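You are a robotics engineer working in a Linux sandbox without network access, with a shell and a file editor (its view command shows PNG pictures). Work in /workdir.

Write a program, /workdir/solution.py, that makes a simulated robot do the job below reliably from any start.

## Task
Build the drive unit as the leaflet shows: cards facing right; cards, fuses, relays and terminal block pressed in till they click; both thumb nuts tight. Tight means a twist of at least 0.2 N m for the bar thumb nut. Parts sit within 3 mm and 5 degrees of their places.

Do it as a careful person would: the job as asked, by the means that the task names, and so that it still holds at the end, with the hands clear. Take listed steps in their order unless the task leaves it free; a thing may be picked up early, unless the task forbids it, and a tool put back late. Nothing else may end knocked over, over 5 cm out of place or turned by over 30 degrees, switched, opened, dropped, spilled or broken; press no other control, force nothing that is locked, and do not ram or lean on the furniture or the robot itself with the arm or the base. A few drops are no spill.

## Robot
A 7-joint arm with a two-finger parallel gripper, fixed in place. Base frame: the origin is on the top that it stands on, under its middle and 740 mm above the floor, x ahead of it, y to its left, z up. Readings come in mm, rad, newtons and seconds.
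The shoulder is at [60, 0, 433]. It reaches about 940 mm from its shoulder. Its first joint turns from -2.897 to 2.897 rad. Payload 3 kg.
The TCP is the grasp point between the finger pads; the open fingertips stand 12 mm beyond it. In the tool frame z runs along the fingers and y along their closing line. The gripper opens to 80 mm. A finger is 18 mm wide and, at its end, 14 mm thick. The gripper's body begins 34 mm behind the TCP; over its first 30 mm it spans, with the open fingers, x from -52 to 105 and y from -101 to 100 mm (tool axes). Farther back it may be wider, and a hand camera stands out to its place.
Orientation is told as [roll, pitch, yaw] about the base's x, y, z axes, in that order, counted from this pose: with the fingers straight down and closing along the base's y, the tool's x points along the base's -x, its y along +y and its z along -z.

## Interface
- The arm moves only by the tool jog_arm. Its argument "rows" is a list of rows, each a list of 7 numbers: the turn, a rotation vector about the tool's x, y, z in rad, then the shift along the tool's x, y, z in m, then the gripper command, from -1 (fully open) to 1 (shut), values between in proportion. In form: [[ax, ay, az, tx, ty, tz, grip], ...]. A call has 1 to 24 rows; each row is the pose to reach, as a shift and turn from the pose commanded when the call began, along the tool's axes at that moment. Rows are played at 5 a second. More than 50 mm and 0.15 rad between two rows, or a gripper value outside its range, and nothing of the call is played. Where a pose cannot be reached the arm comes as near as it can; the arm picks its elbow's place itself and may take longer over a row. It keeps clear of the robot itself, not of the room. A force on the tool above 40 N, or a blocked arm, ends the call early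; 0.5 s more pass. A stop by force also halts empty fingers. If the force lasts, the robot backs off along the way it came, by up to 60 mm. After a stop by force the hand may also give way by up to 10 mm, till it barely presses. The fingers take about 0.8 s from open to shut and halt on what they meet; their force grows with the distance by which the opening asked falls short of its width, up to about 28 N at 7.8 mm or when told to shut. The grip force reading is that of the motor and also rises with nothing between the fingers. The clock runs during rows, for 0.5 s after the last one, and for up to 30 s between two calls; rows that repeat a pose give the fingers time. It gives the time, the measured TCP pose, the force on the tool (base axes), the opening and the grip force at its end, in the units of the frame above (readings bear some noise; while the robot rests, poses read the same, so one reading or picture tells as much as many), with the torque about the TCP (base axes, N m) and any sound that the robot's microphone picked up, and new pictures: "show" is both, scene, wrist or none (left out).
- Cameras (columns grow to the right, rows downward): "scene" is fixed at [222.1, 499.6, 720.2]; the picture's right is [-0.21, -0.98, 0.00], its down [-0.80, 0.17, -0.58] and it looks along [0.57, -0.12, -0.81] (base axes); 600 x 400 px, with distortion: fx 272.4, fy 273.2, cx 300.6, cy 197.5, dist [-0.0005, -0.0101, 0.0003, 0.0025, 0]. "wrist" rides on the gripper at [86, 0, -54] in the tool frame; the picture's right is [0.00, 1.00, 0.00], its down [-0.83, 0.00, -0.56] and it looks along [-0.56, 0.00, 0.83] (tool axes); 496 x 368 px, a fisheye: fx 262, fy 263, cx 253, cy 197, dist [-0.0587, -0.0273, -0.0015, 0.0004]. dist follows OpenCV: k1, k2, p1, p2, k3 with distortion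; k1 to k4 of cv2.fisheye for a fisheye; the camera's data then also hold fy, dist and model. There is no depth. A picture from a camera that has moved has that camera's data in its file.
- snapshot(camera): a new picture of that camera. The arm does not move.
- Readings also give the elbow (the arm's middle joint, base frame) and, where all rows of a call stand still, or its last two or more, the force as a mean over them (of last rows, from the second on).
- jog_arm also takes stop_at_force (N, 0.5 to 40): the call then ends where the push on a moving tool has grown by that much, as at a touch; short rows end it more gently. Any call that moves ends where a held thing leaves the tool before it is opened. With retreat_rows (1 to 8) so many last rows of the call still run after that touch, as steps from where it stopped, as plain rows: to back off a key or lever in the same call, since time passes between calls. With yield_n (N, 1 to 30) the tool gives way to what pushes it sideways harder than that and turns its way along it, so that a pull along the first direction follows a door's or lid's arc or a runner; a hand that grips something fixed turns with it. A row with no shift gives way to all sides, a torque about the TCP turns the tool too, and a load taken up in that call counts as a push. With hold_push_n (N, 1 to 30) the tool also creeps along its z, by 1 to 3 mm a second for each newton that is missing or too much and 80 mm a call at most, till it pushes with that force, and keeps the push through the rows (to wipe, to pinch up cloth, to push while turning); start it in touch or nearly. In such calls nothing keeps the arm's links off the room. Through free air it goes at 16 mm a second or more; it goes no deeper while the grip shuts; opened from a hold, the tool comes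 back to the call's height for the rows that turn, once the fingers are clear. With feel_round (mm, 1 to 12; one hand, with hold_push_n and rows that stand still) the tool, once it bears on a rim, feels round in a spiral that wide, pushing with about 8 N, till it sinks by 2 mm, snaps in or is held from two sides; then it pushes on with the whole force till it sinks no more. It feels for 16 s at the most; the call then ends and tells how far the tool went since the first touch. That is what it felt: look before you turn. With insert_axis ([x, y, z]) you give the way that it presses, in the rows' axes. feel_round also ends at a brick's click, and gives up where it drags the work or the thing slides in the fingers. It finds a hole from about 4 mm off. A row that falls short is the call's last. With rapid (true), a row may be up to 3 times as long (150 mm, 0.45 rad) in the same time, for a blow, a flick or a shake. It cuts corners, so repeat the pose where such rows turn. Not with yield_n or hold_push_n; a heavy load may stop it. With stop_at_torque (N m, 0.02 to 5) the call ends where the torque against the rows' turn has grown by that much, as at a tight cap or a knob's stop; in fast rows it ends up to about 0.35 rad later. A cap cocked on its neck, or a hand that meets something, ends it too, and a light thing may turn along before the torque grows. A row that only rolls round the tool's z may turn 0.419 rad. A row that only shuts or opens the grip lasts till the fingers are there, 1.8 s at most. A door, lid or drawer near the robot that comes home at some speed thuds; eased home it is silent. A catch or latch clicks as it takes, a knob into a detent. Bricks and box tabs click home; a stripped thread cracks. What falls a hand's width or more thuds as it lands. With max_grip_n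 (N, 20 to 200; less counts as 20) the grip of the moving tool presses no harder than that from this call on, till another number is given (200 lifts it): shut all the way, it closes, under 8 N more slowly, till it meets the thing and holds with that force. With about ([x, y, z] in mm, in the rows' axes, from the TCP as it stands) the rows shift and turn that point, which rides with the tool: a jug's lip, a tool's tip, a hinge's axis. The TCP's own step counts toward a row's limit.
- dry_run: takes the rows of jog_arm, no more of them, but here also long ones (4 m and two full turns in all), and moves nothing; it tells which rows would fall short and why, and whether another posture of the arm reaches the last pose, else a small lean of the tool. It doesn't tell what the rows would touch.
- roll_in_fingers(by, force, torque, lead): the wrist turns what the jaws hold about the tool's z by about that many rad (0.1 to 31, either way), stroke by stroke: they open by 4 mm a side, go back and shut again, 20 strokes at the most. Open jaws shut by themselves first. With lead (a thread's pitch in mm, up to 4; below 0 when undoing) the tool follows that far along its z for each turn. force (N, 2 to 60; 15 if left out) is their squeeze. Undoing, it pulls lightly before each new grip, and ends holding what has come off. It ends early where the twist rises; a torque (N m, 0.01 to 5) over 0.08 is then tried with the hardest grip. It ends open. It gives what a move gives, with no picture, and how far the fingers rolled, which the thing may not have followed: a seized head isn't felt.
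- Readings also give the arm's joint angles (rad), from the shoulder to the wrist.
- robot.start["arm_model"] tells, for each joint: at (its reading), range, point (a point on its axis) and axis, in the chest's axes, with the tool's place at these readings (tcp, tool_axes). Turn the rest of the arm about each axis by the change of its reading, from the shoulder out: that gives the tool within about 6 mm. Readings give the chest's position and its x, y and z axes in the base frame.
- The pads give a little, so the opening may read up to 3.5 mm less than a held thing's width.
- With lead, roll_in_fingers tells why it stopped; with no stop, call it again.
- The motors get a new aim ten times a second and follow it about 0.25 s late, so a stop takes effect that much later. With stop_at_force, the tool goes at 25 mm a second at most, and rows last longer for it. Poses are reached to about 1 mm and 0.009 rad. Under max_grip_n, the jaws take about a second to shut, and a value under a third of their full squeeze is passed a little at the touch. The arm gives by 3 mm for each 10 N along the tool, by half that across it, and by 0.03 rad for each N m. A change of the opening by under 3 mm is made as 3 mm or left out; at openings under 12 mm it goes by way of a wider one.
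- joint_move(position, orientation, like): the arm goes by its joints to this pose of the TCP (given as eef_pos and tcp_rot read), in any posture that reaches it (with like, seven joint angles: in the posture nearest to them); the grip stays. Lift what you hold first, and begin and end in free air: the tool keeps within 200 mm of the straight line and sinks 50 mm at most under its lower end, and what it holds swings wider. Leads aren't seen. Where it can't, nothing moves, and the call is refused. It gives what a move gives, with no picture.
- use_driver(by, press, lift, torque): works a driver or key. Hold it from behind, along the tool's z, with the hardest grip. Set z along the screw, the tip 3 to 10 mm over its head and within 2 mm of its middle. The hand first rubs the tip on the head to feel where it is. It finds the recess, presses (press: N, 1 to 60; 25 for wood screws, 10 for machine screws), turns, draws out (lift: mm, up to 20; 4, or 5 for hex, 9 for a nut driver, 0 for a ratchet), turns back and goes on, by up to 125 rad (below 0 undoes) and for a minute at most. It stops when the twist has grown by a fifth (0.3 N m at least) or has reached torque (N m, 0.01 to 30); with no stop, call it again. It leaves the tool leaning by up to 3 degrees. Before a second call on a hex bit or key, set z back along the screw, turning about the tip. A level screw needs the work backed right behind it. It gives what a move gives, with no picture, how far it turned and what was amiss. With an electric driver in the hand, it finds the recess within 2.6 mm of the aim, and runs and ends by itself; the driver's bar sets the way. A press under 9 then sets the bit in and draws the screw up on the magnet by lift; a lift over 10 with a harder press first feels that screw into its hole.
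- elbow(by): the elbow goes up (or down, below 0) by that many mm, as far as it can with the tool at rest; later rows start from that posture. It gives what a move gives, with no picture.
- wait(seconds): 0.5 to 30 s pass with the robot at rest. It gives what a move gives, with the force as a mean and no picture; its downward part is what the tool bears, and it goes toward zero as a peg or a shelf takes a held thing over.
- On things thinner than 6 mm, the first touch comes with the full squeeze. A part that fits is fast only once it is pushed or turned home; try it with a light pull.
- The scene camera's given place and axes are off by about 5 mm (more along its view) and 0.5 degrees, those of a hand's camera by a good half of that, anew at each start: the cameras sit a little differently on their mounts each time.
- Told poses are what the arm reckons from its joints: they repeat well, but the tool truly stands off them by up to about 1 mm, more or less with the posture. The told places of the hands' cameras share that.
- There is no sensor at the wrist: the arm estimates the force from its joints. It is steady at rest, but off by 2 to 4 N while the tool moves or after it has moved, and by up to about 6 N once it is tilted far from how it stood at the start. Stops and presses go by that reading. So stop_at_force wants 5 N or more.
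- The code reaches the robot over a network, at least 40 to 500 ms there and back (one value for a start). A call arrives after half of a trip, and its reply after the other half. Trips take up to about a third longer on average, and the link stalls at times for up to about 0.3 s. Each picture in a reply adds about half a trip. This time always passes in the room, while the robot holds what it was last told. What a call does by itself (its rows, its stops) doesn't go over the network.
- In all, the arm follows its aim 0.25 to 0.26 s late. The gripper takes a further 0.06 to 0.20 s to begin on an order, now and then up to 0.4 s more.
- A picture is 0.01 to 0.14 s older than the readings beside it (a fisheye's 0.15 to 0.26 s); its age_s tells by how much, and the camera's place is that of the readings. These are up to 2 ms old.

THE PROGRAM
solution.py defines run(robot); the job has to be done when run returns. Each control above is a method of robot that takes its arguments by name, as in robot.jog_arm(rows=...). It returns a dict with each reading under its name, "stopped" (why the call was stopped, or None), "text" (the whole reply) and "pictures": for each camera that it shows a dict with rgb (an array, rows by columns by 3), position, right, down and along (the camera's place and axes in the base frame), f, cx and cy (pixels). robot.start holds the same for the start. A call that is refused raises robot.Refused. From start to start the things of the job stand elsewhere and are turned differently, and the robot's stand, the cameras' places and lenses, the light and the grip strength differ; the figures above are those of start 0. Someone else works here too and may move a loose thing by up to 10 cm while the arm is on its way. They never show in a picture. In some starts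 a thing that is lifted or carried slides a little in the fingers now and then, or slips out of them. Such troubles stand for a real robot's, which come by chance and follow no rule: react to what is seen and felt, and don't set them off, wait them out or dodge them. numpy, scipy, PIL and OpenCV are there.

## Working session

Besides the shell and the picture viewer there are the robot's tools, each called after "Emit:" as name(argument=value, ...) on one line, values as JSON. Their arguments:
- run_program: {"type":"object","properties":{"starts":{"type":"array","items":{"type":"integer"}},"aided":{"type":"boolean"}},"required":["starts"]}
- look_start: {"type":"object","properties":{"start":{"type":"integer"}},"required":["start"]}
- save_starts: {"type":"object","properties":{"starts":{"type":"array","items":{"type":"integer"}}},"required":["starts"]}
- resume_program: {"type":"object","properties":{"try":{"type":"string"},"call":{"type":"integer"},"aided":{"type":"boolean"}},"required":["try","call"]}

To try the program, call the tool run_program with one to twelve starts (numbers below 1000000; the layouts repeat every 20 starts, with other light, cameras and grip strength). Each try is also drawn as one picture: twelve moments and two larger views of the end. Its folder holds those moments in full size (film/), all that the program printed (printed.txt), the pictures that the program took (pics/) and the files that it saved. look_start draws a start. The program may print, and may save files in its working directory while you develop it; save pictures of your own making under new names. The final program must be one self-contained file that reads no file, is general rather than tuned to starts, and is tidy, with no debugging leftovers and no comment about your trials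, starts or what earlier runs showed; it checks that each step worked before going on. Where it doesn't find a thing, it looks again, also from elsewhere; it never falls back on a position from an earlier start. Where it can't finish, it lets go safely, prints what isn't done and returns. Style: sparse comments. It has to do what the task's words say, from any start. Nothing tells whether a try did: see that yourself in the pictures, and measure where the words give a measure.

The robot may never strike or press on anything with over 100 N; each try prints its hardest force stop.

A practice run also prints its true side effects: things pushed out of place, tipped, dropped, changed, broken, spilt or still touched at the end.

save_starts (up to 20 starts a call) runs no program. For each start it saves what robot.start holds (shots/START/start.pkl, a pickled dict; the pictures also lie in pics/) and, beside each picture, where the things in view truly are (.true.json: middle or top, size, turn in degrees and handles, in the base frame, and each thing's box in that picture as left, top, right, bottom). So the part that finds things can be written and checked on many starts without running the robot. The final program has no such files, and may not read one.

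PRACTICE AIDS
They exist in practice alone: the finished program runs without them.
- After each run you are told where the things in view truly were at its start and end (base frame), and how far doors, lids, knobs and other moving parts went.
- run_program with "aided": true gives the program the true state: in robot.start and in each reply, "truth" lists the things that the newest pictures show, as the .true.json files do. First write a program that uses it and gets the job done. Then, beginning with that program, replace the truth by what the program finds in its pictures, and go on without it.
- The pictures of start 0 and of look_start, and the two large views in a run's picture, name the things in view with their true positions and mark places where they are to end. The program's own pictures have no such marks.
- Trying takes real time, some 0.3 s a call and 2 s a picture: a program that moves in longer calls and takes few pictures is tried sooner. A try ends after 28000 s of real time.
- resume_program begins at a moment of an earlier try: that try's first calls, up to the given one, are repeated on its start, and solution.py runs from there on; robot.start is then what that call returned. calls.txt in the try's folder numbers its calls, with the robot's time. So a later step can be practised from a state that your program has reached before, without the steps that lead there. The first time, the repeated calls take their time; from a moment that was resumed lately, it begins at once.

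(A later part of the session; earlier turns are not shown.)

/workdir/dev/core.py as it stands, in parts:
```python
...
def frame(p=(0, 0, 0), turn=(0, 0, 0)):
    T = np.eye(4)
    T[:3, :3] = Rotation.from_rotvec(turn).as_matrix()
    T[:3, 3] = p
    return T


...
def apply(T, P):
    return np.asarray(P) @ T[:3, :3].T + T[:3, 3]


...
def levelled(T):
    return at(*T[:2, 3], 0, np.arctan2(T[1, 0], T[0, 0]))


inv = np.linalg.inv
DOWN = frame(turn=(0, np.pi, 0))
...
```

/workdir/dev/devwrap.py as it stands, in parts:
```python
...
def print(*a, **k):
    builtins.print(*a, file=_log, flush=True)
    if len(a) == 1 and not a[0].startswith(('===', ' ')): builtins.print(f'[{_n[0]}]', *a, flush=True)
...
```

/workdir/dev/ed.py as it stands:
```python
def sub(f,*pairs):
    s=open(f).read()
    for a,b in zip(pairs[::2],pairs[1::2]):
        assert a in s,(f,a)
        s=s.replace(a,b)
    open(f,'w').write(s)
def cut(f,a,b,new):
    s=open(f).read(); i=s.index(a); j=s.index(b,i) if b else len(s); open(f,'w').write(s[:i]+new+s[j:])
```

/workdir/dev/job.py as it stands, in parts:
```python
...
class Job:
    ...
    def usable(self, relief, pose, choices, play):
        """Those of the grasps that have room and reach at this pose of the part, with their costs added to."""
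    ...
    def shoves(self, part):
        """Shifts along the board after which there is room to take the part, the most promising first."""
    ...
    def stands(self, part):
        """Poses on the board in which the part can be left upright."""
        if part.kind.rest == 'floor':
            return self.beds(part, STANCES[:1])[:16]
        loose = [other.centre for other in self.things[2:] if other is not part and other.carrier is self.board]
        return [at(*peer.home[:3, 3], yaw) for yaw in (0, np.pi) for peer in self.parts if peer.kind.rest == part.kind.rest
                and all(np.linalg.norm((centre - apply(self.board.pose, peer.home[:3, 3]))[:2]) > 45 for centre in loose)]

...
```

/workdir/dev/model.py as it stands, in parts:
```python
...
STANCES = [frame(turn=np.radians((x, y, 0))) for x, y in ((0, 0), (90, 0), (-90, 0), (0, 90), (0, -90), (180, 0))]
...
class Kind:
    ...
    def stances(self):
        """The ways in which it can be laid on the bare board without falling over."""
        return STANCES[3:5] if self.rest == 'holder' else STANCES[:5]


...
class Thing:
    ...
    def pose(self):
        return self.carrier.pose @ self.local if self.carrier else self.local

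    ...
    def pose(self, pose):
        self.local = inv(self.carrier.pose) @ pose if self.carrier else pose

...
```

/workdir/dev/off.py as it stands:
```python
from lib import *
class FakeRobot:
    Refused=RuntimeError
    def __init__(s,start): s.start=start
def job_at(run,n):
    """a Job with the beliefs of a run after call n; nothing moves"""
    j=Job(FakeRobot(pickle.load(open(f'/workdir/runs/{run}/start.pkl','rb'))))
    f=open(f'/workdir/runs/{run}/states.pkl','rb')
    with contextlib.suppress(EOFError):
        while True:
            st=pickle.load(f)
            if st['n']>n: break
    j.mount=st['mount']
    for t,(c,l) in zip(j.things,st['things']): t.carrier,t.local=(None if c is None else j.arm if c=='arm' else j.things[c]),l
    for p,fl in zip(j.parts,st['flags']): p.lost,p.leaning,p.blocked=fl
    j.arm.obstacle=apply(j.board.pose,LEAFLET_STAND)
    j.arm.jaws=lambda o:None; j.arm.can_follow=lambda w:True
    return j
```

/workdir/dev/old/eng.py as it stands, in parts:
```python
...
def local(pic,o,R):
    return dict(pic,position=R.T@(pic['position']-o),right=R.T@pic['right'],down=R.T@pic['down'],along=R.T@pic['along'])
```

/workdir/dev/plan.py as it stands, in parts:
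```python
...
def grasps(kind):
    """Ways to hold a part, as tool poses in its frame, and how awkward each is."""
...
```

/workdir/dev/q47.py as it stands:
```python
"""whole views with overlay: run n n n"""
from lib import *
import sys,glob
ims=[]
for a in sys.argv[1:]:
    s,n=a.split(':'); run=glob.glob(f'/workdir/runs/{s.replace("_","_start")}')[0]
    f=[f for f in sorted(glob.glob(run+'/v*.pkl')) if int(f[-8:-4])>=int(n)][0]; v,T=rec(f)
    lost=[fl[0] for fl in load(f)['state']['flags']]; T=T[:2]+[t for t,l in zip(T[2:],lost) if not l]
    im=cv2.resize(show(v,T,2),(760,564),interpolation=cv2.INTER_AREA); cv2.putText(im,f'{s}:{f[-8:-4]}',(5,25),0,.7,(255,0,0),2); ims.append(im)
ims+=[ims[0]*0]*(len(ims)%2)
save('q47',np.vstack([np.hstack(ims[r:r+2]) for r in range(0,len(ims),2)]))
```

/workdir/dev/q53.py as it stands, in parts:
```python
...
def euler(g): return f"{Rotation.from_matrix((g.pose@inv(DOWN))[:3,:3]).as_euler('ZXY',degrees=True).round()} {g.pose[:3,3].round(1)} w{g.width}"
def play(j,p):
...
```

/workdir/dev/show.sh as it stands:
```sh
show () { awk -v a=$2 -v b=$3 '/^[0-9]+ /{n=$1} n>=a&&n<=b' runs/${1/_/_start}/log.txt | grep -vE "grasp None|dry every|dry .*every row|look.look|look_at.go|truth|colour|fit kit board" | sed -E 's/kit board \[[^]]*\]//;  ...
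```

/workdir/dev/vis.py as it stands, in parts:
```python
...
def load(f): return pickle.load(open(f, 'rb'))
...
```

```bash
cd /workdir; source dev/show.sh; show 040_85 77 200 170 | grep -vE "^ fit|set_down.lower|^ like|align.align" | head -70
```

```text
77 170s insert.align 1 seat [45.7 2.2 50.7 -1.3 -2.2 -2.2] F [-0.9 -0.9 0.2] w 0.0 
DROP 2 relay at row 4 of 11 far 69
relay: it slipped out of the fingers
78 171s install.recover 1 seat [45.7 2.2 50.7 -1.3 -2.2 -2.2] F [-0.7 -0.9 0.2] w 0.0 
79 172s install.recover 1 tcp [ 57.6 -54. 99.4] F [-0.6 -0.8 0.1] w 8.0 
80 175s install.recover 6 tcp [ 57.6 -53.7 150. ] F [-0.9 -0.9 -0.2] w 8.0 
 hunt 1.6762422 [163.94 43.77 19.73 0.85 1.4 -0.84]
 hunted [0.43 0.66 0.43 0.53 0.53 0.66 0.66 0.33] [ 0.85 1.67 0.75 1.49 1.49 1.67 1.67 -0.27] 6 False [166.73 42.66 19. 0.84 1.4 -0.83]
 grasp (([ 65., -90., 0.]), ([-9.3, -3.4, 18. ]), 36)
91 212s shift_to.pick 1 tcp [171.1 28.2 141.1] F [ 0.3 -0.1 -0.7] w 46.0 
92 214s pick.go 6 tcp [171.4 26.3 88.6] F [ 0.7 -0.5 -1.2] w 46.0 q [-0.2 1. -0. 1.4 -0.3 1.1 -0.5] 
94 221s shift_to.pick 4 tcp [172.8 25.3 50.1] F [ 0.7 -1.1 -0.8] w 46.0 
96 228s shift_to.pick 3 tcp [173. 25.1 28.4] F [-0.6 -0.8 -0.6] w 46.0 
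97 229s shift_to.pick 1 tcp [172.8 25.1 28.2] F [-0.3 -1.5 -1. ] w 35.4 
98 231s shift_to.pick 3 seat [ 154.8 98.3 20.3 839.2 1401.3 -827.4] F [-0.7 -0.9 -3.2] w 35.4 
99 235s align.go 16 seat [ 10.7 157. 55.1 9.5 1570.9 1.1] F [-1. 0.2 -0.5] w 35.4 q [ 0. 0.6 -0.2 2.3 -1. 0.4 -0.7] 
111 253s set_down.let_go 1 seat [ 10.2 155.9 1.7 -2.8 1572.2 -2.7] F [-0.5 -0.4 -1.9] w 42.4 
112 254s set_down.let_go 3 tcp [39.9 96.1 51.5] F [-0.5 -1.3 -2.1] w 42.4 
 grasp (([ 65., -90., 0.]), ([-6.3, 3. , 18. ]), 36)
114 266s shift_to.pick 1 tcp [40. 96. 51.3] F [-0.6 -1.3 -2. ] w 46.4 
115 267s pick.go 4 tcp [ 40.1 103.2 85.4] F [ 0.6 -0.7 0.1] w 46.4 q [ 0. 0.6 -0.2 2.3 -1. 0.4 -0.7] 
relay: it is not where it was
117 272s install.recover 1 tcp [ 39.9 103.2 85.4] F [ 0.8 -0.7 0.2] w 46.4 
118 275s install.recover 5 tcp [ 39.5 103.1 135.7] F [ 0.3 0. -0.4] w 46.4 
 grasp (([ 65., -90., 0.]), ([-9.1, 4.2, 18. ]), 36)
120 286s pick.go 5 tcp [ 39.2 106.1 83.5] F [-0.3 -0.1 0.6] w 46.4 q [-0.1 0.6 -0.1 2.3 -0.8 0.4 -0.9] 
122 292s shift_to.pick 4 tcp [ 39.9 107.2 45.7] F [ 0.9 1.3 -0.9] w 46.4 
124 297s shift_to.pick 2 tcp [ 39.4 104.2 49. ] F [ 2.1 0.3 -0.6] w 46.4 
125 298s shift_to.pick 3 tcp [ 39.2 105.2 27.8] F [ 1.3 1.4 -0.7] w 46.4 
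126 300s shift_to.pick 1 tcp [ 39.2 105.2 28.2] F [ 0.7 0.8 -0.8] w 35.5 
127 302s shift_to.pick 3 seat [ 9. 156.4 20.3 8.2 1601. 19.8] F [-0.5 0.5 -0.7] w 35.5 
128 304s align.go 6 seat [ -45.1 156.3 54.2 -5.3 1586.2 0.6] F [-1.3 1.8 -1.5] w 35.5 q [ 0.1 0.6 -0.3 2.4 -1.1 0.3 -0.6] 
139 320s set_down.let_go 1 seat [ -46.2 155.1 -0.6 -11.3 1584. 4.4] F [-1.3 -0.1 -1.4] w 42.5 
140 322s set_down.let_go 3 tcp [-16. 103.5 52. ] F [-0.1 1. -3.8] w 42.5 
 grasp (([ 65., -90., 0.]), ([-6.3, 3. , 18. ]), 36)
142 334s shift_to.pick 1 tcp [-16.1 103.5 51.8] F [-0.1 1.1 -3.7] w 46.6 
143 336s pick.go 4 tcp [-15.6 102.2 85.2] F [-1.1 -0.2 -0.8] w 46.6 q [ 0.1 0.5 -0.3 2.4 -1.1 0.3 -0.6] 
145 344s shift_to.pick 5 tcp [-18.1 103.9 44.1] F [ 1.3 -1. -1.4] w 46.6 
147 348s shift_to.pick 1 tcp [-17.3 103.9 44.4] F [ 0.4 -0.6 -1.5] w 46.6 
148 350s shift_to.pick 1 tcp [-17.3 103.6 44.9] F [ 0.6 -0.7 -1.1] w 46.6 
149 351s shift_to.pick 3 tcp [-16.7 104. 23.5] F [-1.7 0.2 0.1] w 46.4 
150 353s shift_to.pick 1 tcp [-16.7 103.8 23.6] F [-1.4 -0.7 -0.6] w 35.6 
151 355s shift_to.pick 3 seat [ -46.5 156.4 19.3 11.4 1588.6 40.1] F [-1.4 -0.2 -1.6] w 35.6 
152 357s align.go 6 seat [ 1.2 155.4 53.4 -4.7 1577.3 -6.4] F [-1.3 -1.3 -2.2] w 35.5 q [ 0.1 0.6 -0.2 2.3 -1. 0.4 -0.7] 
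163 374s set_down.let_go 1 seat [ 0.8 155.8 -1. -6.2 1570.2 0.5] F [-0.3 -1.1 -1. ] w 39.5 
164 376s set_down.let_go 3 tcp [ 30.8 103.7 47.5] F [-0.6 -0.4 -2. ] w 39.5 
 grasp (([ 65., -90., 0.]), ([-6.3, 3. , 18. ]), 36)
166 387s shift_to.pick 1 tcp [ 30.9 103.9 47.4] F [-0.7 -0.3 -2.2] w 45.5 
167 389s pick.go 4 tcp [ 30.2 102.8 84.6] F [ 0.2 0.3 -1.9] w 45.5 q [ 0.1 0.6 -0.2 2.3 -1. 0.4 -0.7] 
relay: it is not where it was
169 394s install.recover 1 tcp [ 30. 103. 85.2] F [ 0.3 0.2 -2.1] w 45.5 
170 397s install.recover 6 tcp [ 30. 103. 135.2] F [ 0.9 0. -2.1] w 45.5 
 grasp (([ 60., -90., 0.]), ([-12.2, -1.1, 18. ]), 36)
172 408s pick.go 5 tcp [ 30.1 100. 85.4] F [-0.1 -1.2 -1.2] w 45.5 q [ 0. 0.6 -0.1 2.3 -0.9 0.4 -0.9] 
174 415s shift_to.pick 4 tcp [ 30.3 100.6 48.5] F [-0.7 -0.6 -0.9] w 45.5 
176 420s shift_to.pick 1 tcp [ 30.3 100.8 49.2] F [-1.2 -1.1 -1.1] w 45.5 
177 422s shift_to.pick 3 tcp [ 29.7 100.9 27.2] F [-1.9 -0.8 -1.3] w 45.5 
178 424s shift_to.pick 1 tcp [ 30.2 100.9 27.3] F [-2. 0.1 -1.3] w 35.4 
179 426s shift_to.pick 3 seat [ -0.4 159.6 16.7 63.4 1590.8 73. ] F [-1.9 -1.4 -1.5] w 35.4 
180 428s align.go 7 seat [ 64.6 156.5 53.8 -7.2 1582.9 6.6] F [-0.3 0.5 -0.6] w 35.4 q [ 0.1 0.7 -0.2 2.1 -0.9 0.5 -0.8] 
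198 453s set_down.let_go 1 seat [ 63.3 156.2 -3.2 -15.6 1588.3 -3.8] F [ 0.9 -1. 0. ] w 42.4 
199 455s set_down.let_go 3 tcp [ 94.4 100.2 50.3] F [ 1.2 -0.8 -1.4] w 42.4 
 grasp (([ 65., -90., 0.]), ([-6.3, 3. , 18. ]), 36)
```

```bash
cd /workdir/dev; export OMP_NUM_THREADS=1 OPENBLAS_NUM_THREADS=1; grep -l "stuck.pkl" *.py; cat q53.py; echo ------; cat $(grep -l "dump.*stuck.pkl" *.py | head -1); python3 q47.py 040_82:284 040_83:483 040_90:679 040_90:741 040_82:404 040_87:406
```

```text
q46.py
q48.py
q49.py
q50.py
q51.py
q53.py
q54.py
q55.py
q56.py
q57.py
q58.py
q59.py
q72.py
q73.py
q74.py
"""ideal play-out of the recovery plans for the stuck cases"""
from off import *
import sys,warnings; warnings.simplefilter("ignore")
cases=pickle.load(open(os.environ.get('CASES','stuck.pkl'),'rb'))
def euler(g): return f"{Rotation.from_matrix((g.pose@inv(DOWN))[:3,:3]).as_euler('ZXY',degrees=True).round()} {g.pose[:3,3].round(1)} w{g.width}"
def play(j,p):
    out=[]
    def pick(part,g): out.append(f'pick {euler(g).split(chr(93))[0]}] w{g.width}'); j.grasp=g; part.hand_to(j.arm)
    def set_down(part,spot): out.append(f'down {apply(spot,part.middle).round()} up {spot[:3,2].round(1)} x {spot[:3,0].round(1)}'); part.carrier,part.local=j.board,spot
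    def shove(part):
        for way,length in j.shoves(part)[:25]:
            if j.pusher(part,way,length) is not None:
                out.append(f'shove {(inv(j.board.pose)[:3,:3]@way*length).round()}'); part.pose=frame(way*length)@part.pose; return True
    j.pick,j.set_down,j.shove=pick,set_down,shove
    for _ in range(8):
        try: j.fetch(p)
        except Trouble: return out+['STUCK']
        if p.carrier is j.arm: return out+['OK']
    return out+['LOOP']
if __name__=='__main__':
  for i,(run,k,n) in enumerate(cases):
    if sys.argv[1:] and str(i) not in sys.argv[1:]: continue
    j=job_at(run,n+1); p=j.parts[k]; p.lost=False; t=time.time()
    print(i,run[4:],p.name[:5],apply(p.local,p.middle).round(),*play(j,p),f'{time.time()-t:.0f}s',sep=' | ',flush=True)
------
"""failed recoveries of a run: first 'no way' per part, with the last close view"""
from off import *
import glob,re,sys
cases=[]
for run in sorted(glob.glob('../runs/039*')):
    seen=set(); n=0; k=None
    for l in open(run+'/log.txt'):
        m=re.match(r'=== part (\d+)',l)
        if m: k=int(m[1])
        m=re.match(r'(\d+) \d+s ',l)
        if m: n=int(m[1])
        if 'no way to take' in l and k not in seen:
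            seen.add(k); cases.append((os.path.basename(run),k,n))
pickle.dump(cases,open('stuck.pkl','wb'))
ims=[]
for i,(run,k,n) in enumerate(cases):
    f=[f for f in sorted(glob.glob(f'../runs/{run}/v*.pkl')) if int(f[-8:-4])<=n][-1]
    j=job_at(run,n+1); p=j.parts[k]; v,T=rec(f); T[2+k].carrier=T[0]; T[2+k].local=p.local
    print(i,run[4:],k,p.name[:5],n,apply(p.local,p.middle).round(),'up',p.local[:3,2],'x',p.local[:3,0])
    im=show(v,T,2,around(v,T[2+k],95,80)); cv2.putText(im,str(i),(5,25),0,.9,(255,0,0),2); ims.append(im)
ims+=[ims[0]*0]*(-len(ims)%4)
save('q46',np.vstack([np.hstack(ims[r:r+4]) for r in range(0,12,4)])); save('q46b',np.vstack([np.hstack(ims[r:r+4]) for r in range(12,len(ims),4)]))
```

View /workdir/pics/q47.png

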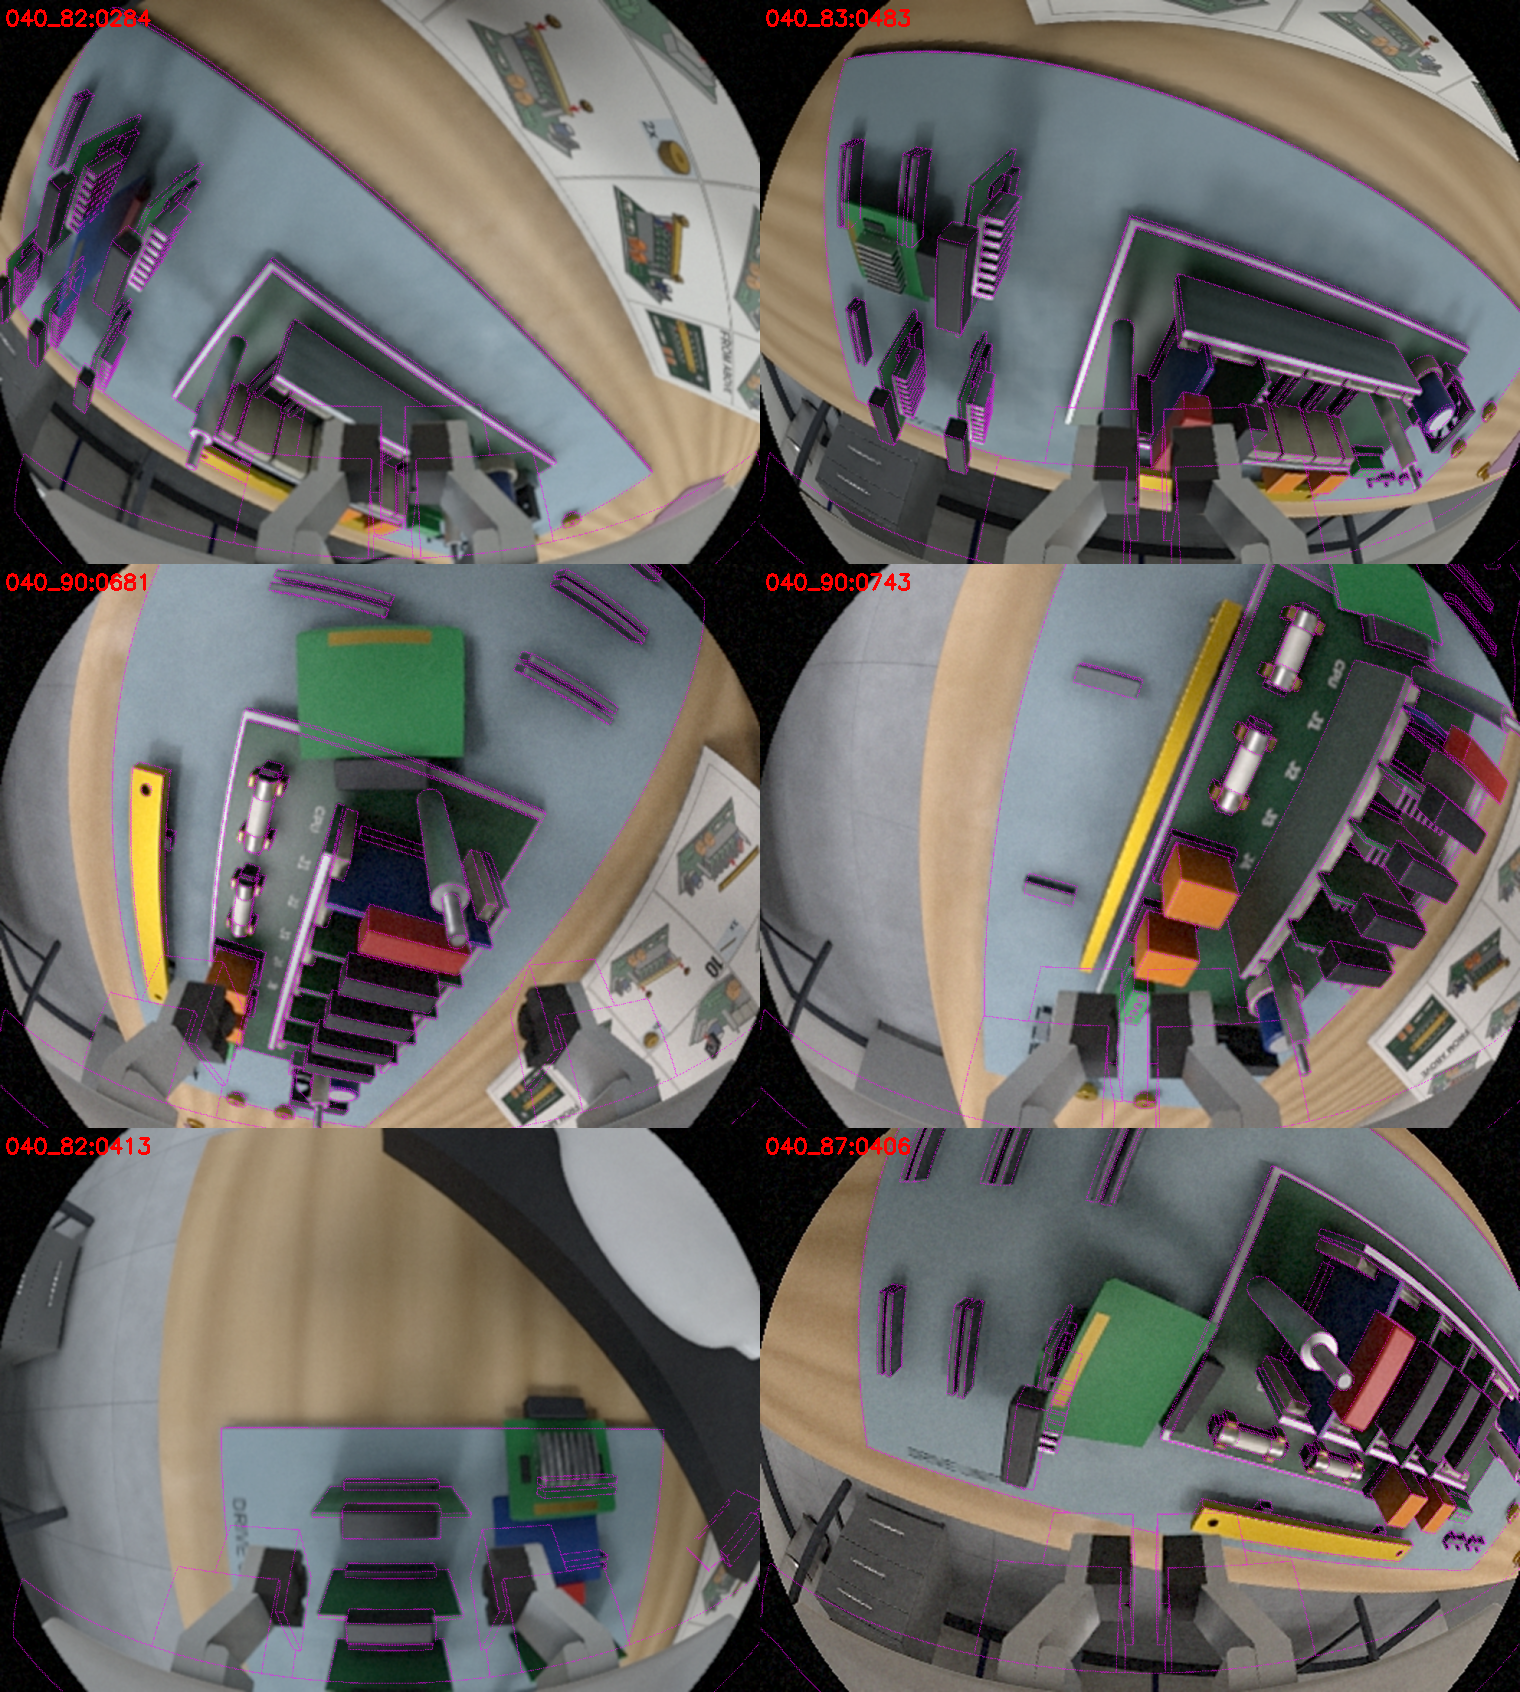

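```bash
cd /workdir; source dev/show.sh; show 040_90 573 695 150 | grep -E "grasp|hunted|let_go|shove|no way|touch" | head -30; cd dev; export OMP_NUM_THREADS=1 OPENBLAS_NUM_THREADS=1; cat > q64.py <<'E'
from q53 import *
cases=[('040_start82',7,287),('040_start83',9,486),('040_start90',12,681),('040_start90',13,743),('040_start92',8,464),('040_start85',2,89)]
for i,(run,k,n) in enumerate(cases):
    if str(i) not in sys.argv[1:]: continue
    j=job_at(run,n+1); p=j.parts[k]; p.lost=False; t=time.time()
    for o in j.parts[:13]:
        if o is not p: o.carrier,o.local,o.lost=j.chassis,o.seat,False
    print(i,run[4:],p.name[:5],apply(p.local,p.middle).round(),'up',p.local[:3,2],'x',p.local[:3,0],*play(j,p),f'{time.time()-t:.0f}s',sep=' | ',flush=True)
E
(timeout 400 python3 q64.py 0 1 2 > o0.txt 2>&1 &  timeout 400 python3 q64.py 3 4 5 > o1.txt 2>&1; wait); cat o0.txt o1.txt | cut -c1-600
```

```text
 hunted [0.11 0.52 0.17 0.19 0.11 0.52 0.53 0.24] [ 0.24 1.75 -0.13 0.24 0.71 1.75 0.85 0.01] 5 False [-185.45 -63.85 22.91 -0.74 1.26 0.34]
587 1218s fetch.shove 1 tcp [-157.9 -41.3 139.9] F [3. 1. 1.2] w 80.0 
588 1224s shove.go 24 tcp [-167.6 53.6 86.5] F [ 1.3 -1.6 0.6] w 80.0 q [ 0.4 0.5 -0. 2.7 -1.7 -0. -1.7] 
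589 1225s shove.go 2 tcp [-167.8 58.9 84.8] F [ 1.6 -0.1 -0.1] w 80.0 q [ 0.4 0.5 -0. 2.7 -1.8 -0. -1.8] 
590 1227s fetch.shove 4 tcp [-167.3 58.9 49.1] F [1.8 0.9 0.9] w 80.0 
591 1231s fetch.shove 9 tcp [-167.8 -24.8 49.5] F [0.9 2.6 0. ] w 80.0 
592 1232s fetch.shove 1 tcp [-168.1 -22.5 49.4] F [ 0.5 -0.8 1.2] w 80.0 
593 1234s shove.recover 1 tcp [-168.1 -22.5 49.3] F [ 0.4 -0.7 1.1] w 80.0 
594 1236s shove.recover 6 tcp [-168. -22.5 99.4] F [ 1.6 1.3 -2.5] w 80.0 
 hunted [0.09 0.48 0.15 0.22 0.2 0.48 0.5 0.03] [ 0.19 1.74 0.48 0.16 1.09 1.75 0.87 -0.1 ] 5 False [-185.47 -63.48 23.81 -0.74 1.3 0.33]
667 1340s shove.go 24 tcp [-125.5 -143. 62.9] F [0.4 0.4 0.2] w 80.0 q [ 0.5 0.6 -0.2 2.5 0.9 0.1 1.2] 
668 1343s fetch.shove 4 tcp [-124.8 -142.8 27. ] F [ 1.1 -0.1 0.4] w 80.0 
669 1345s fetch.shove 5 tcp [-141.5 -103.8 29.3] F [ 1.3 -1.4 -0.5] w 80.0 
670 1346s fetch.shove 1 tcp [-140. -106.6 29.3] F [0.7 1. 0.3] w 80.0 
671 1347s shove.recover 1 tcp [-140.1 -106.5 29.3] F [0.6 1. 0.3] w 80.0 
672 1350s shove.recover 6 tcp [-140.3 -106.2 79.4] F [ 1.1 -1.6 -1.1] w 80.0 
 hunted [0.06 0.54 0.09 0.1 0.04 0.54 0.55 0.03] [ 0.04 1.71 0.11 -0.2 0.1 1.71 0.97 -0.02] 5 False [-200.14 -31.51 13.58 -0.26 1.33 0.31]
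axis card: there is no way to take it
 hunted [0.09 0.55 0.16 0.13 0.08 0.55 0.56 0.13] [ 0.05 1.7 0.27 -0.08 0.08 1.7 0.96 0.46] 5 False [-200.29 -31.57 13.94 -0.26 1.33 0.31]
axis card: there is no way to take it
0 | start82 | proce | [-235.   41.   42.] | up | [-0.  0. -1.] | x | [ 1.   -0.03 -0.  ] | STUCK | 2s
1 | start83 | axis  | [-272.   22.   24.] | up | [ 1.   -0.04 -0.  ] | x | [-0.01 -0.35  0.94] | pick [180.   0. -90.] w38 | down [-170. -120.   17.] up [-0.7 -0.7  0. ] x [0. 0. 1.] | pick [180.   0. -36.] w40 | down [-312.   58.   44.] up [0. 0. 1.] x [1. 0. 0.] | pick [-0.  0. 36.] w40 | OK | 45s
2 | start90 | axis  | [-167.  -19.   18.] | up | [0.91 0.36 0.22] | x | [ 0.21  0.07 -0.98] | STUCK | 1s
3 | start90 | clamp | [ -6. -89.  18.] | up | [-0.02 -1.   -0.01] | x | [ 1.   -0.02 -0.  ] | STUCK | 4s
4 | start92 | axis  | [-166.   40.   25.] | up | [ 0.81 -0.36  0.47] | x | [ 0.42 -0.19 -0.89] | STUCK | 5s
5 | start85 | relay | [175.  27.  19.] | up | [ 0.48 -0.88  0.  ] | x | [ 0.  0. -1.] | pick [ 65. -90.   0.] w36 | down [ 40. 100.  19.] up [1. 0. 0.] x [ 0.  0. -1.] | pick [ 60. -90.   0.] w36 | down [-20. 100.  19.] up [1. 0. 0.] x [ 0.  0. -1.] | pick [ 60. -90.   0.] w36 | down [ 40. 100.  19.] up [1. 0. 0.] x [ 0.  0. -1.] | pick [ 60. -90.   0.] w36 | down [-20. 100.  19.] up [1. 0. 0.] x [ 0.  0. -1.] | pick [ 60. -90.   0.] w36 | down [ 40. 100.  19.] up [1. 0. 0.] x [ 0.  0. -1.] | pick [ 60. -90.   0.] w36 | down [-20. 100.  19.] up [1. 0. 0.] x [ 0.  0. -1.] | pick [ 60. -90.   0.
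```

```bash
cd /workdir/dev; export OMP_NUM_THREADS=1 OPENBLAS_NUM_THREADS=1; sed -n 36,112p model.py | grep -vE "^$" | cut -c1-150; sed -n 120,176p model.py
```

```text
    for x in (-105, -45):
        solids += [block(x, -56, 40.2, 8, (DECK, 23.4), 'black')]
        solids += [block(x + 21.35 * i, -56, 2.5, 8, (DECK, 28.6), 'black') for i in SIDES]
        solids += [block(x + 15 * i, -56 + 6.95 * j, 5.9, 2.9, (DECK, 28.9), 'brass') for i in SIDES for j in SIDES]
    return solids
def card_solids(face, handle, middle):
    chips = [Solid((1, 2.8), span(25 * j, 5.8), (19, 36), 'black') for j in SIDES]
    return [block(0, 0, 2, 70, (0, 58), face), block(0, 0, 2.2, 44, (.2, 6), 'brass'), *middle, *chips,
            block(0, 0, 11.6, 39.8, (58, 71.7), handle)]
@dataclass(eq=False)
class Kind:
    """A sort of part, standing on its origin.
    It is held at height `grip`, the fingertips `bite` beyond that, across one of `jaws` (yaw in degrees, width).
    `entry` is how far it travels from meeting its socket to being home; a catch on the way yields below `catch` N.
    """
    name: str
    solids: list
    grip: float
    bite: float
    jaws: list
    entry: float
    catch: float = 0
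    rest: str = 'floor'
    rolls: tuple = (0,)
    round_about: int = None
    @property
    def stances(self):
        """The ways in which it can be laid on the bare board without falling over."""
        return STANCES[3:5] if self.rest == 'holder' else STANCES[:5]
ALL_ROUND = range(0, 180, 30)
FUSE = Kind('fuse', [Solid((-9.7, 9.7), (-4.9, 4.9), (.1, 9.9), 'beige', axis=0)]
            + [Solid(span(14.3 * i, 9.2), (-4.9, 4.9), (.1, 9.9), 'steel', axis=0) for i in SIDES],
            5, 3, [(0, 10), (90, 38)], 5, 15, 'cradle', (0, -8, 8, -14, 14), 0)
RELAY = Kind('relay', [block(0, 0, 21.7, 27.8, (0, 5.3), 'black'), block(0, 0, 21.3, 27.2, (5.3, 36), 'orange')],
             26, 8, [(90, 22), (0, 28)], 7, 20)
TERMINAL = Kind('terminal block', [block(0, 0, 35.7, 13.7, (0, 24), 'green')]
                + [disc(x, 0, 4.8, (24, 24.2), 'steel') for x in (-12, -4, 4, 12)],
                19, 7, [(0, 14), (90, 36)], 9, 12)
CAPACITOR = Kind('capacitor', [disc(0, 0, 29.7, (0, 46.8), 'blue'), disc(0, 0, 23.2, (46.8, 48.3), 'steel')],
                 37, 8, [(yaw, 30) for yaw in ALL_ROUND], 14, round_about=2)
FAN = Kind('fan', [block(0, 0, 14.7, 49.7, (0, 49.6), 'black', [Solid((-7.4, 7.4), (-23.2, 23.2), (1.6, 48), axis=0)]),
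                   Solid((-7, 7), (-9.8, 9.8), (15, 34.6), 'black', axis=0),
                   Solid((-.5, .5), (-23.2, 23.2), (1.6, 48), 'mask', axis=0)],
           39, 8, [(0, 50), (90, 15)], 16)
HEAT_SINK = [Solid((1, 4.4), (-18.8, 18.8), (17.5, 45.7), 'steel'),
             *[Solid((4.4, 12.1), span(5.16 * k - 18.05, 1.5), (17.5, 45.7), 'steel') for k in range(8)]]
PROCESSOR = Kind('processor card', card_solids('blue', 'red', [Solid((1, 4), (-13.8, 13.8), (18, 45.6), 'black')]),
                 69.5, 6.5, [(0, 40)], 43.5, 20, 'holder')
AXIS = Kind('axis card', card_solids('card', 'black', HEAT_SINK), 69.5, 6.5, [(0, 40)], 43.5, 20, 'holder')
BAR = Kind('clamp bar', [block(0, 0, 212.7, 21.7, (0, 7.7), 'yellow', [disc(95.5 * i, 0, 7.3, (0, 7.7)) for i in SIDES])],
           4, 2.5, [(0, 22)], 19, 0, 'blocks', (0, -2, 2))
NUT = Kind('thumb nut', [disc(0, 0, 15.6, (0, 5.7), 'brass'),
                         disc(0, 0, 25.6, (5.7, 15.8), 'brass', [disc(0, 0, 6.4, (5.7, 15.8))])],
           11, 7, [(yaw, 26) for yaw in ALL_ROUND], 11, round_about=2)
# The leaflet's order: what, where the kit board holds it, and where it goes on the chassis.
LEAFLET = [(FUSE, at(200, -107, 16), at(-105, -56, 23.6)),
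           (FUSE, at(265, -107, 16), at(-45, -56, 23.6)),
           (RELAY, at(195, -47, FLOOR), at(12, -56, DECK)),
           (RELAY, at(255, -47, FLOOR), at(56, -56, DECK)),
           (TERMINAL, at(215, 18, FLOOR), at(110, -56, DECK)),
           (CAPACITOR, at(205, 88, FLOOR), at(92, 40, DECK)),
           (FAN, at(280, 88, FLOOR), at(130, 30, DECK)),
           *[(AXIS if k else PROCESSOR, frame((*HOLDERS[k], FLOOR), (0, .04, 0)), at(SLOTS[k], 18, DECK))
             for k in range(6)],
           (BAR, at(0, -124, 16), at(-37.5, 18, 92)),
           (NUT, at(315, -47, FLOOR), at(*STUDS[0], 100)),
           (NUT, at(315, 18, FLOOR), at(*STUDS[1], 100))]
SHIFTED = (2, 2, 1, .004, .004, .015)
ON_BOARD = (4, 4, .1, .002, .002, .12)
IN_HOLDER = (2, 4, .1, .02, .02, .04)
ON_STUD = (.5, .5, 3, .005, .005, .01)
LEANING = (4, 4, 2, .1, .1, .12)


class Thing:
    """Solids that move as one; `local` is their pose on whatever carries them."""

    def __init__(self, name, solids, carrier, local):
        self.name, self.solids, self.carrier, self.local = name, solids, carrier, local
        self.hull = np.vstack([solid.hull for solid in solids])

    @property
    def pose(self):
        return self.carrier.pose @ self.local if self.carrier else self.local

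    @pose.setter
    def pose(self, pose):
        self.local = inv(self.carrier.pose) @ pose if self.carrier else pose

    def hand_to(self, carrier):
        self.carrier, self.local = carrier, inv(carrier.pose) @ self.pose

    def lineage(self):
        return [self] + (self.carrier.lineage() if isinstance(self.carrier, Thing) else [])

    def distance(self, pose):
        """How far any of its points is from where it would be at that pose."""
        return np.linalg.norm(apply(self.pose, self.hull) - apply(pose, self.hull), axis=1).max()


class Part(Thing):
    def __init__(self, kind, board, home, seat):
        super().__init__(kind.name, kind.solids, board, home)
        self.kind, self.home, self.seat = kind, home, seat
        self.lost = self.stuck = self.leaning = False
        self.blocked = 0
        self.middle = (self.hull.min(0) + self.hull.max(0)) / 2

    @property
    def centre(self):
        return apply(self.pose, self.middle)

    @property
    def spread(self):
        return LEANING if self.leaning else IN_HOLDER if self.kind.rest == 'holder' else ON_BOARD

    def twins(self, pose, spins=None):
        """Poses that look the same as this one; a round part is spun by these angles (degrees)."""
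        spins = spins or (FUSE.rolls if self.kind is FUSE else ALL_ROUND)
        axis = self.kind.round_about
        turns = [(0, 0, 0)] if axis is None else np.outer(np.radians(spins), np.eye(3)[axis])
        flips = (0,) if self.kind.rest == 'holder' else (0, np.pi)
        return [pose @ frame(self.middle, turn) @ frame(-self.middle) @ at(yaw=flip) for flip in flips for turn in turns]
```

```bash
cd /workdir/dev; export OMP_NUM_THREADS=1 OPENBLAS_NUM_THREADS=1; cat > q65.py <<'E'
from q53 import *
from collections import Counter
j=job_at('040_start85',90); p=j.parts[2]; p.lost=False
relief=j.relief(p); every=grasps(p.kind); print(len(every))
first=j.usable(relief,p.pose,every,10); print('first',Counter(euler(g).split(']')[0] for g in first))
stands=j.stands(p); print([apply(s,p.middle)[:2].round().tolist() for s in stands])
for s in stands[:16]:
    u=j.usable(relief,j.board.pose@s,every,6); print(len(u),sorted({int(Rotation.from_matrix((g.pose@inv(DOWN))[:3,:3]).as_euler('ZXY',degrees=True).round()[2]) for g in u if g.width!=36}))
beds=j.beds(p,p.kind.stances); print(len(beds),len(p.kind.stances))
near=[b for b in beds if j.usable(relief,j.board.pose@b,first,6)]; print(len(near))
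for b in near[:40]:
    u=j.usable(relief,j.board.pose@b,every,10); print(apply(b,p.middle).round(),b[:3,2].round(1),b[:3,0].round(1),len(u),sorted({tuple(Rotation.from_matrix((g.pose@inv(DOWN))[:3,:3]).as_euler('ZXY',degrees=True).round().astype(int)[[0,2]]) for g in u if g.width!=36})[:6])
E
python3 q65.py | cut -c1-260
```

```text
2976
first Counter({'[ 90. -90.   0.': 8, '[105. -90.   0.': 3, '[102. -90.   0.': 3, '[ 65. -90.   0.': 2, '[ 78. -90.   0.': 1, '[ 75. -90.   0.': 1, '[ 60. -90.   0.': 1})
[[40.0, 100.0], [40.0, 100.0], [40.0, 100.0], [40.0, 100.0], [70.0, 100.0], [70.0, 100.0], [70.0, 100.0], [70.0, 100.0], [100.0, 100.0], [100.0, 100.0], [100.0, 100.0], [100.0, 100.0], [130.0, 100.0], [130.0, 100.0], [130.0, 100.0], [130.0, 100.0]]
58 [5, 10, 15, 22, 30]
58 [5, 10, 15, 22, 30]
58 [5, 10, 15, 22, 30]
58 [5, 10, 15, 22, 30]
58 [5, 10, 15, 22, 30]
58 [5, 10, 15, 22, 30]
58 [5, 10, 15, 22, 30]
58 [5, 10, 15, 22, 30]
158 [-30, -22, -15, -10, -5, 0, 5, 10, 15, 22, 30]
158 [-30, -22, -15, -10, -5, 0, 5, 10, 15, 22, 30]
158 [-30, -22, -15, -10, -5, 0, 5, 10, 15, 22, 30]
158 [-30, -22, -15, -10, -5, 0, 5, 10, 15, 22, 30]
158 [-30, -22, -15, -10, -5, 0, 5, 10, 15, 22, 30]
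158 [-30, -22, -15, -10, -5, 0, 5, 10, 15, 22, 30]
158 [-30, -22, -15, -10, -5, 0, 5, 10, 15, 22, 30]
158 [-30, -22, -15, -10, -5, 0, 5, 10, 15, 22, 30]
240 5
29
[ 40. 100.  19.] [1. 0. 0.] [ 0.  0. -1.] 8 []
[ 70. 100.  19.] [1. 0. 0.] [ 0.  0. -1.] 20 []
[ 70. 100.  19.] [-1.  0.  0.] [-0.  0. -1.] 20 []
[100. 100.  19.] [1. 0. 0.] [ 0.  0. -1.] 52 []
[100. 100.  19.] [-1.  0.  0.] [-0.  0. -1.] 52 []
[130. 100.  19.] [1. 0. 0.] [ 0.  0. -1.] 47 []
[130. 100.  19.] [-1.  0.  0.] [-0.  0. -1.] 47 []
[170.  30.  19.] [0. 1. 0.] [ 0.  0. -1.] 83 []
[170.  30.  19.] [-0. -1.  0.] [-0. -0. -1.] 83 []
[ 10. 100.  19.] [1. 0. 0.] [ 0.  0. -1.] 50 []
[170.   0.  19.] [0. 1. 0.] [ 0.  0. -1.] 83 []
[170.   0.  19.] [-0. -1.  0.] [-0. -0. -1.] 83 []
[180. -10.  19.] [-0.7  0.7  0. ] [-0.  0. -1.] 69 []
[180. -10.  19.] [ 0.7 -0.7  0. ] [ 0. -0. -1.] 72 [(np.int64(-180), np.int64(65)), (np.int64(0), np.int64(-78)), (np.int64(180), np.int64(78))]
[170. -30.  19.] [0. 1. 0.] [ 0.  0. -1.] 146 []
[170. -30.  19.] [-0. -1.  0.] [-0. -0. -1.] 146 []
[180. -40.  19.] [0.7 0.7 0. ] [ 0.  0. -1.] 166 [(np.int64(-180), np.int64(90)), (np.int64(0), np.int64(-105)), (np.int64(0), np.int64(-90)), (np.int64(0), np.int64(-78)), (np.int64(0), np.int64(-65)), (np.int64(0), np.int64(-55))]
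[180. -40.  19.] [-0.7  0.7  0. ] [-0.  0. -1.] 128 [(np.int64(-180), np.int64(90)), (np.int64(0), np.int64(-105)), (np.int64(0), np.int64(-90)), (np.int64(0), np.int64(-78)), (np.int64(0), np.int64(-65)), (np.int64(0), np.int64(-55))]
[180. -40.  19.] [-0.7 -0.7  0. ] [-0. -0. -1.] 139 [(np.int64(-180), np.int64(65)), (np.int64(-180), np.int64(90)), (np.int64(0), np.int64(-90)), (np.int64(0), np.int64(-78)), (np.int64(0), np.int64(-65)), (np.int64(0), np.int64(-55))]
[180. -40.  19.] [ 0.7 -0.7  0. ] [ 0. -0. -1.] 178 [(np.int64(-180), np.int64(65)), (np.int64(-180), np.int64(90)), (np.int64(0), np.int64(-105)), (np.int64(0), np.int64(-90)), (np.int64(0), np.int64(-78)), (np.int64(0), np.int64(-65))]
[170. -60.  19.] [0. 1. 0.] [ 0.  0. -1.] 130 []
[170. -60.  19.] [-0. -1.  0.] [-0. -0. -1.] 130 []
[210. -20.  19.] [0.7 0.7 0. ] [ 0.  0. -1.] 32 [(np.int64(0), np.int64(-105)), (np.int64(180), np.int64(105))]
[180. -70.  19.] [-0.7 -0.7  0. ] [-0. -0. -1.] 192 [(np.int64(-180), np.int64(65)), (np.int64(-180), np.int64(90)), (np.int64(0), np.int64(-90)), (np.int64(0), np.int64(-78)), (np.int64(0), np.int64(-65)), (np.int64(0), np.int64(-55))]
[180. -70.  19.] [ 0.7 -0.7  0. ] [ 0. -0. -1.] 175 [(np.int64(-180), np.int64(65)), (np.int64(-180), np.int64(90)), (np.int64(0), np.int64(-105)), (np.int64(0), np.int64(-90)), (np.int64(0), np.int64(-78)), (np.int64(0), np.int64(-65))]
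[200. -50.  19.] [0. 1. 0.] [ 0.  0. -1.] 222 [(np.int64(-180), np.int64(90)), (np.int64(0), np.int64(-120)), (np.int64(0), np.int64(-105)), (np.int64(0), np.int64(-90)), (np.int64(0), np.int64(-78)), (np.int64(0), np.int64(-65))]
[200. -50.  19.] [-0. -1.  0.] [-0. -0. -1.] 237 [(np.int64(-180), np.int64(65)), (np.int64(-180), np.int64(90)), (np.int64(0), np.int64(-120)), (np.int64(0), np.int64(-105)), (np.int64(0), np.int64(-90)), (np.int64(0), np.int64(-78))]
[ 140. -110.   19.] [0.7 0.7 0. ] [ 0.  0. -1.] 121 [(np.int64(-180), np.int64(90)), (np.int64(0), np.int64(-120)), (np.int64(0), np.int64(-105)), (np.int64(0), np.int64(-90)), (np.int64(0), np.int64(-78)), (np.int64(0), np.int64(-65))]
[ 140. -110.   19.] [-0.7  0.7  0. ] [-0.  0. -1.] 152 [(np.int64(-180), np.int64(90)), (np.int64(0), np.int64(-120)), (np.int64(0), np.int64(-105)), (np.int64(0), np.int64(-90)), (np.int64(0), np.int64(-78)), (np.int64(0), np.int64(-65))]
```

```bash
cd /workdir/dev; export OMP_NUM_THREADS=1 OPENBLAS_NUM_THREADS=1; cat > q66.py <<'E'
from q53 import *
mode=sys.argv[1]
old=Job.stands
def stands(j,part):
    if part.kind.rest=='floor' and mode=='new': return j.beds(part,STANCES[:1])[::3]
    return old(j,part)
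Job.stands=stands
rng=np.random.default_rng(1)
for i in range(21):
    run=('022_start27','022_start25','022_start22')[i%3]; k=(2,3,4,5,6,14,2)[i//3]
    j=job_at(run,11); j.board.local=levelled(j.board.local); p=j.parts[k]
    for o in j.parts[:k]: o.carrier,o.local=j.chassis,o.seat
    beds=j.beds(p,p.kind.stances[1:] if k!=14 else [frame(turn=(np.pi,0,0))]); p.local=beds[rng.integers(len(beds))]; t=time.time(); c=apply(p.local,p.middle).round(); up=p.local[:3,2].round(1)
    out=play(j,p); print(i,run[4:],p.name[:5],c,up,out[-1],sum(o.startswith('down') for o in out),f'{time.time()-t:.0f}s',flush=True)
E
(timeout 560 python3 q66.py old > o0.txt 2>&1 &  timeout 560 python3 q66.py new > o1.txt 2>&1; wait); paste -d'|' <(cut -c1-90 o0.txt) <(awk '{print $(NF-2),$(NF-1),$NF}' o1.txt)
```

```text
0 start27 relay [180. -60.  22.] [-0.7  0.7  0. ] OK 1 35s|OK 1 37s
1 start25 relay [180. -60.  19.] [-0.7  0.7  0. ] OK 2 35s|OK 2 39s
2 start22 relay [ 140. -110.   19.] [-0.7  0.7  0. ] OK 1 29s|OK 1 28s
3 start27 relay [210. -50.  19.] [0.7 0.7 0. ] OK 1 26s|OK 1 33s
4 start25 relay [ 40. 100.  19.] [-1.  0.  0.] OK 1 11s|OK 1 14s
5 start22 relay [170.  10.  22.] [-0. -1.  0.] LOOP 8 114s|OK 2 45s
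6 start27 termi [170.  90.  15.] [-1.  0.  0.] LOOP 8 82s|LOOP 8 103s
7 start25 termi [210. -10.  15.] [-0.7  0.7  0. ] LOOP 8 64s|LOOP 8 87s
8 start22 termi [110. 100.  26.] [-0.7  0.7  0. ] LOOP 7 58s|LOOP 7 78s
9 start27 capac [ 10. 100.  23.] [ 1. -0.  0.] OK 1 13s|OK 1 24s
10 start25 capac [170.  10.  23.] [-0. -1.  0.] OK 1 17s|OK 1 35s
11 start22 capac [190.  90.  23.] [-0.7  0.7  0. ] OK 1 17s|OK 1 22s
12 start27 fan [170.  70.  33.] [ 0. -1.  0.] OK 1 23s|
13 start25 fan [220.  70.  15.] [-0.7 -0.7  0. ] OK 1 19s|
14 start22 fan [180. 100.  15.] [-0.7 -0.7  0. ] OK 1 12s|
```

```bash
cd /workdir/dev; export OMP_NUM_THREADS=1 OPENBLAS_NUM_THREADS=1; python3 - <<'E'
from ed import *
sub('job.py',"STANCES[:1])[:16]","STANCES[:1])[::3]")
E
cat > q67.py <<'E'
from q53 import *
cases=[('040_start82',7,287),('040_start82',8,406),('040_start83',9,486),('040_start90',12,585),('040_start90',12,681),('040_start90',13,743),('040_start92',8,440),('040_start92',8,464),('040_start87',11,409)]+[c for i,c in enumerate(pickle.load(open('stuck.pkl','rb'))) if i in (0,5,7,9,11,15,16,18)]
if __name__=='__main__':
  for i,(run,k,n) in enumerate(cases):
    j=job_at(run,n+1); p=j.parts[k]; p.lost=False; t=time.time()
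    first=j.usable(j.relief(p),p.pose,grasps(p.kind),10); sh=j.shoves(p); Bi=inv(j.board.pose)[:3,:3]
    print(i,run,p.name[:5],apply(p.local,p.middle).round(),'up',p.local[:3,2].round(1),'x',p.local[:3,0].round(1),'first',len(first),'shoves',len(sh),[(Bi@w*l)[:2].round().astype(int).tolist() for w,l in sh[:4]],f'{time.time()-t:.0f}s',flush=True)
E
python3 q67.py
```

```text
0 040_start82 proce [-235.   41.   42.] up [-0.  0. -1.] x [ 1. -0. -0.] first 0 shoves 0 [] 1s
1 040_start82 axis  [-273.  202.   48.] up [ 0.  -0.3  0.9] x [0.8 0.6 0.2] first 0 shoves 0 [] 6s
2 040_start83 axis  [-272.   22.   24.] up [ 1. -0. -0.] x [-0.  -0.4  0.9] first 1 shoves 12 [[-35, 0], [-55, 0], [-5, 11], [0, 12]] 1s
3 040_start90 axis  [-158.  -40.   24.] up [0.7 0.7 0.1] x [ 0.3 -0.2 -0.9] first 0 shoves 7 [[0, -80], [0, -55], [0, -35], [-21, 51]] 1s
4 040_start90 axis  [-167.  -19.   18.] up [0.9 0.4 0.2] x [ 0.2  0.1 -1. ] first 0 shoves 0 [] 0s
5 040_start90 clamp [ -6. -89.  18.] up [-0. -1. -0.] x [ 1. -0. -0.] first 0 shoves 0 [] 2s
6 040_start92 axis  [-166.   40.   25.] up [ 0.8 -0.4  0.5] x [ 0.4 -0.2 -0.9] first 0 shoves 0 [] 0s
7 040_start92 axis  [-166.   40.   25.] up [ 0.8 -0.4  0.5] x [ 0.4 -0.2 -0.9] first 0 shoves 0 [] 0s
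8 040_start87 axis  [-165.  -38.   20.] up [ 1.  -0.1 -0.2] x [-0.2  0.  -1. ] first 0 shoves 0 [] 0s
9 039_start80 proce [-262.   20.   29.] up [ 0.8 -0.5 -0.1] x [ 0.1  0.5 -0.9] first 5 shoves 0 [] 0s
10 039_start82 proce [-236.   42.   84.] up [1.  0.1 0.1] x [ 0.1  0.  -1. ] first 45 shoves 64 [[20, 0], [18, -8], [14, -14], [18, 8]] 8s
11 039_start83 axis  [-225.   58.   48.] up [ 0.4  0.9 -0.1] x [ 0.9 -0.4  0.1] first 0 shoves 0 [] 0s
12 039_start85 axis  [-249.   46.   25.] up [-0.9  0.   0.4] x [ 0.4 -0.   0.9] first 0 shoves 5 [[-11, 28], [-8, 18], [0, 35], [0, -35]] 1s
13 039_start88 axis  [-134.   46.   34.] up [ 0.9 -0.3  0.4] x [ 0.4  0.  -0.9] first 0 shoves 0 [] 0s
14 039_start92 axis  [-162.   52.   18.] up [ 1.  -0.   0.2] x [ 0.2 -0.  -1. ] first 0 shoves 0 [] 0s
15 039_start80 proce [-262.   20.   25.] up [ 0.8 -0.7  0. ] x [ 0.3  0.3 -0.9] first 61 shoves 8 [[8, -18], [-7, -17], [9, -22], [0, -18]] 1s
16 039_start82 proce [-225.   14.   18.] up [ 0.9 -0.5  0. ] x [ 0.2  0.2 -1. ] first 6 shoves 3 [[0, -12], [6, -14], [-5, -11]] 0s
```

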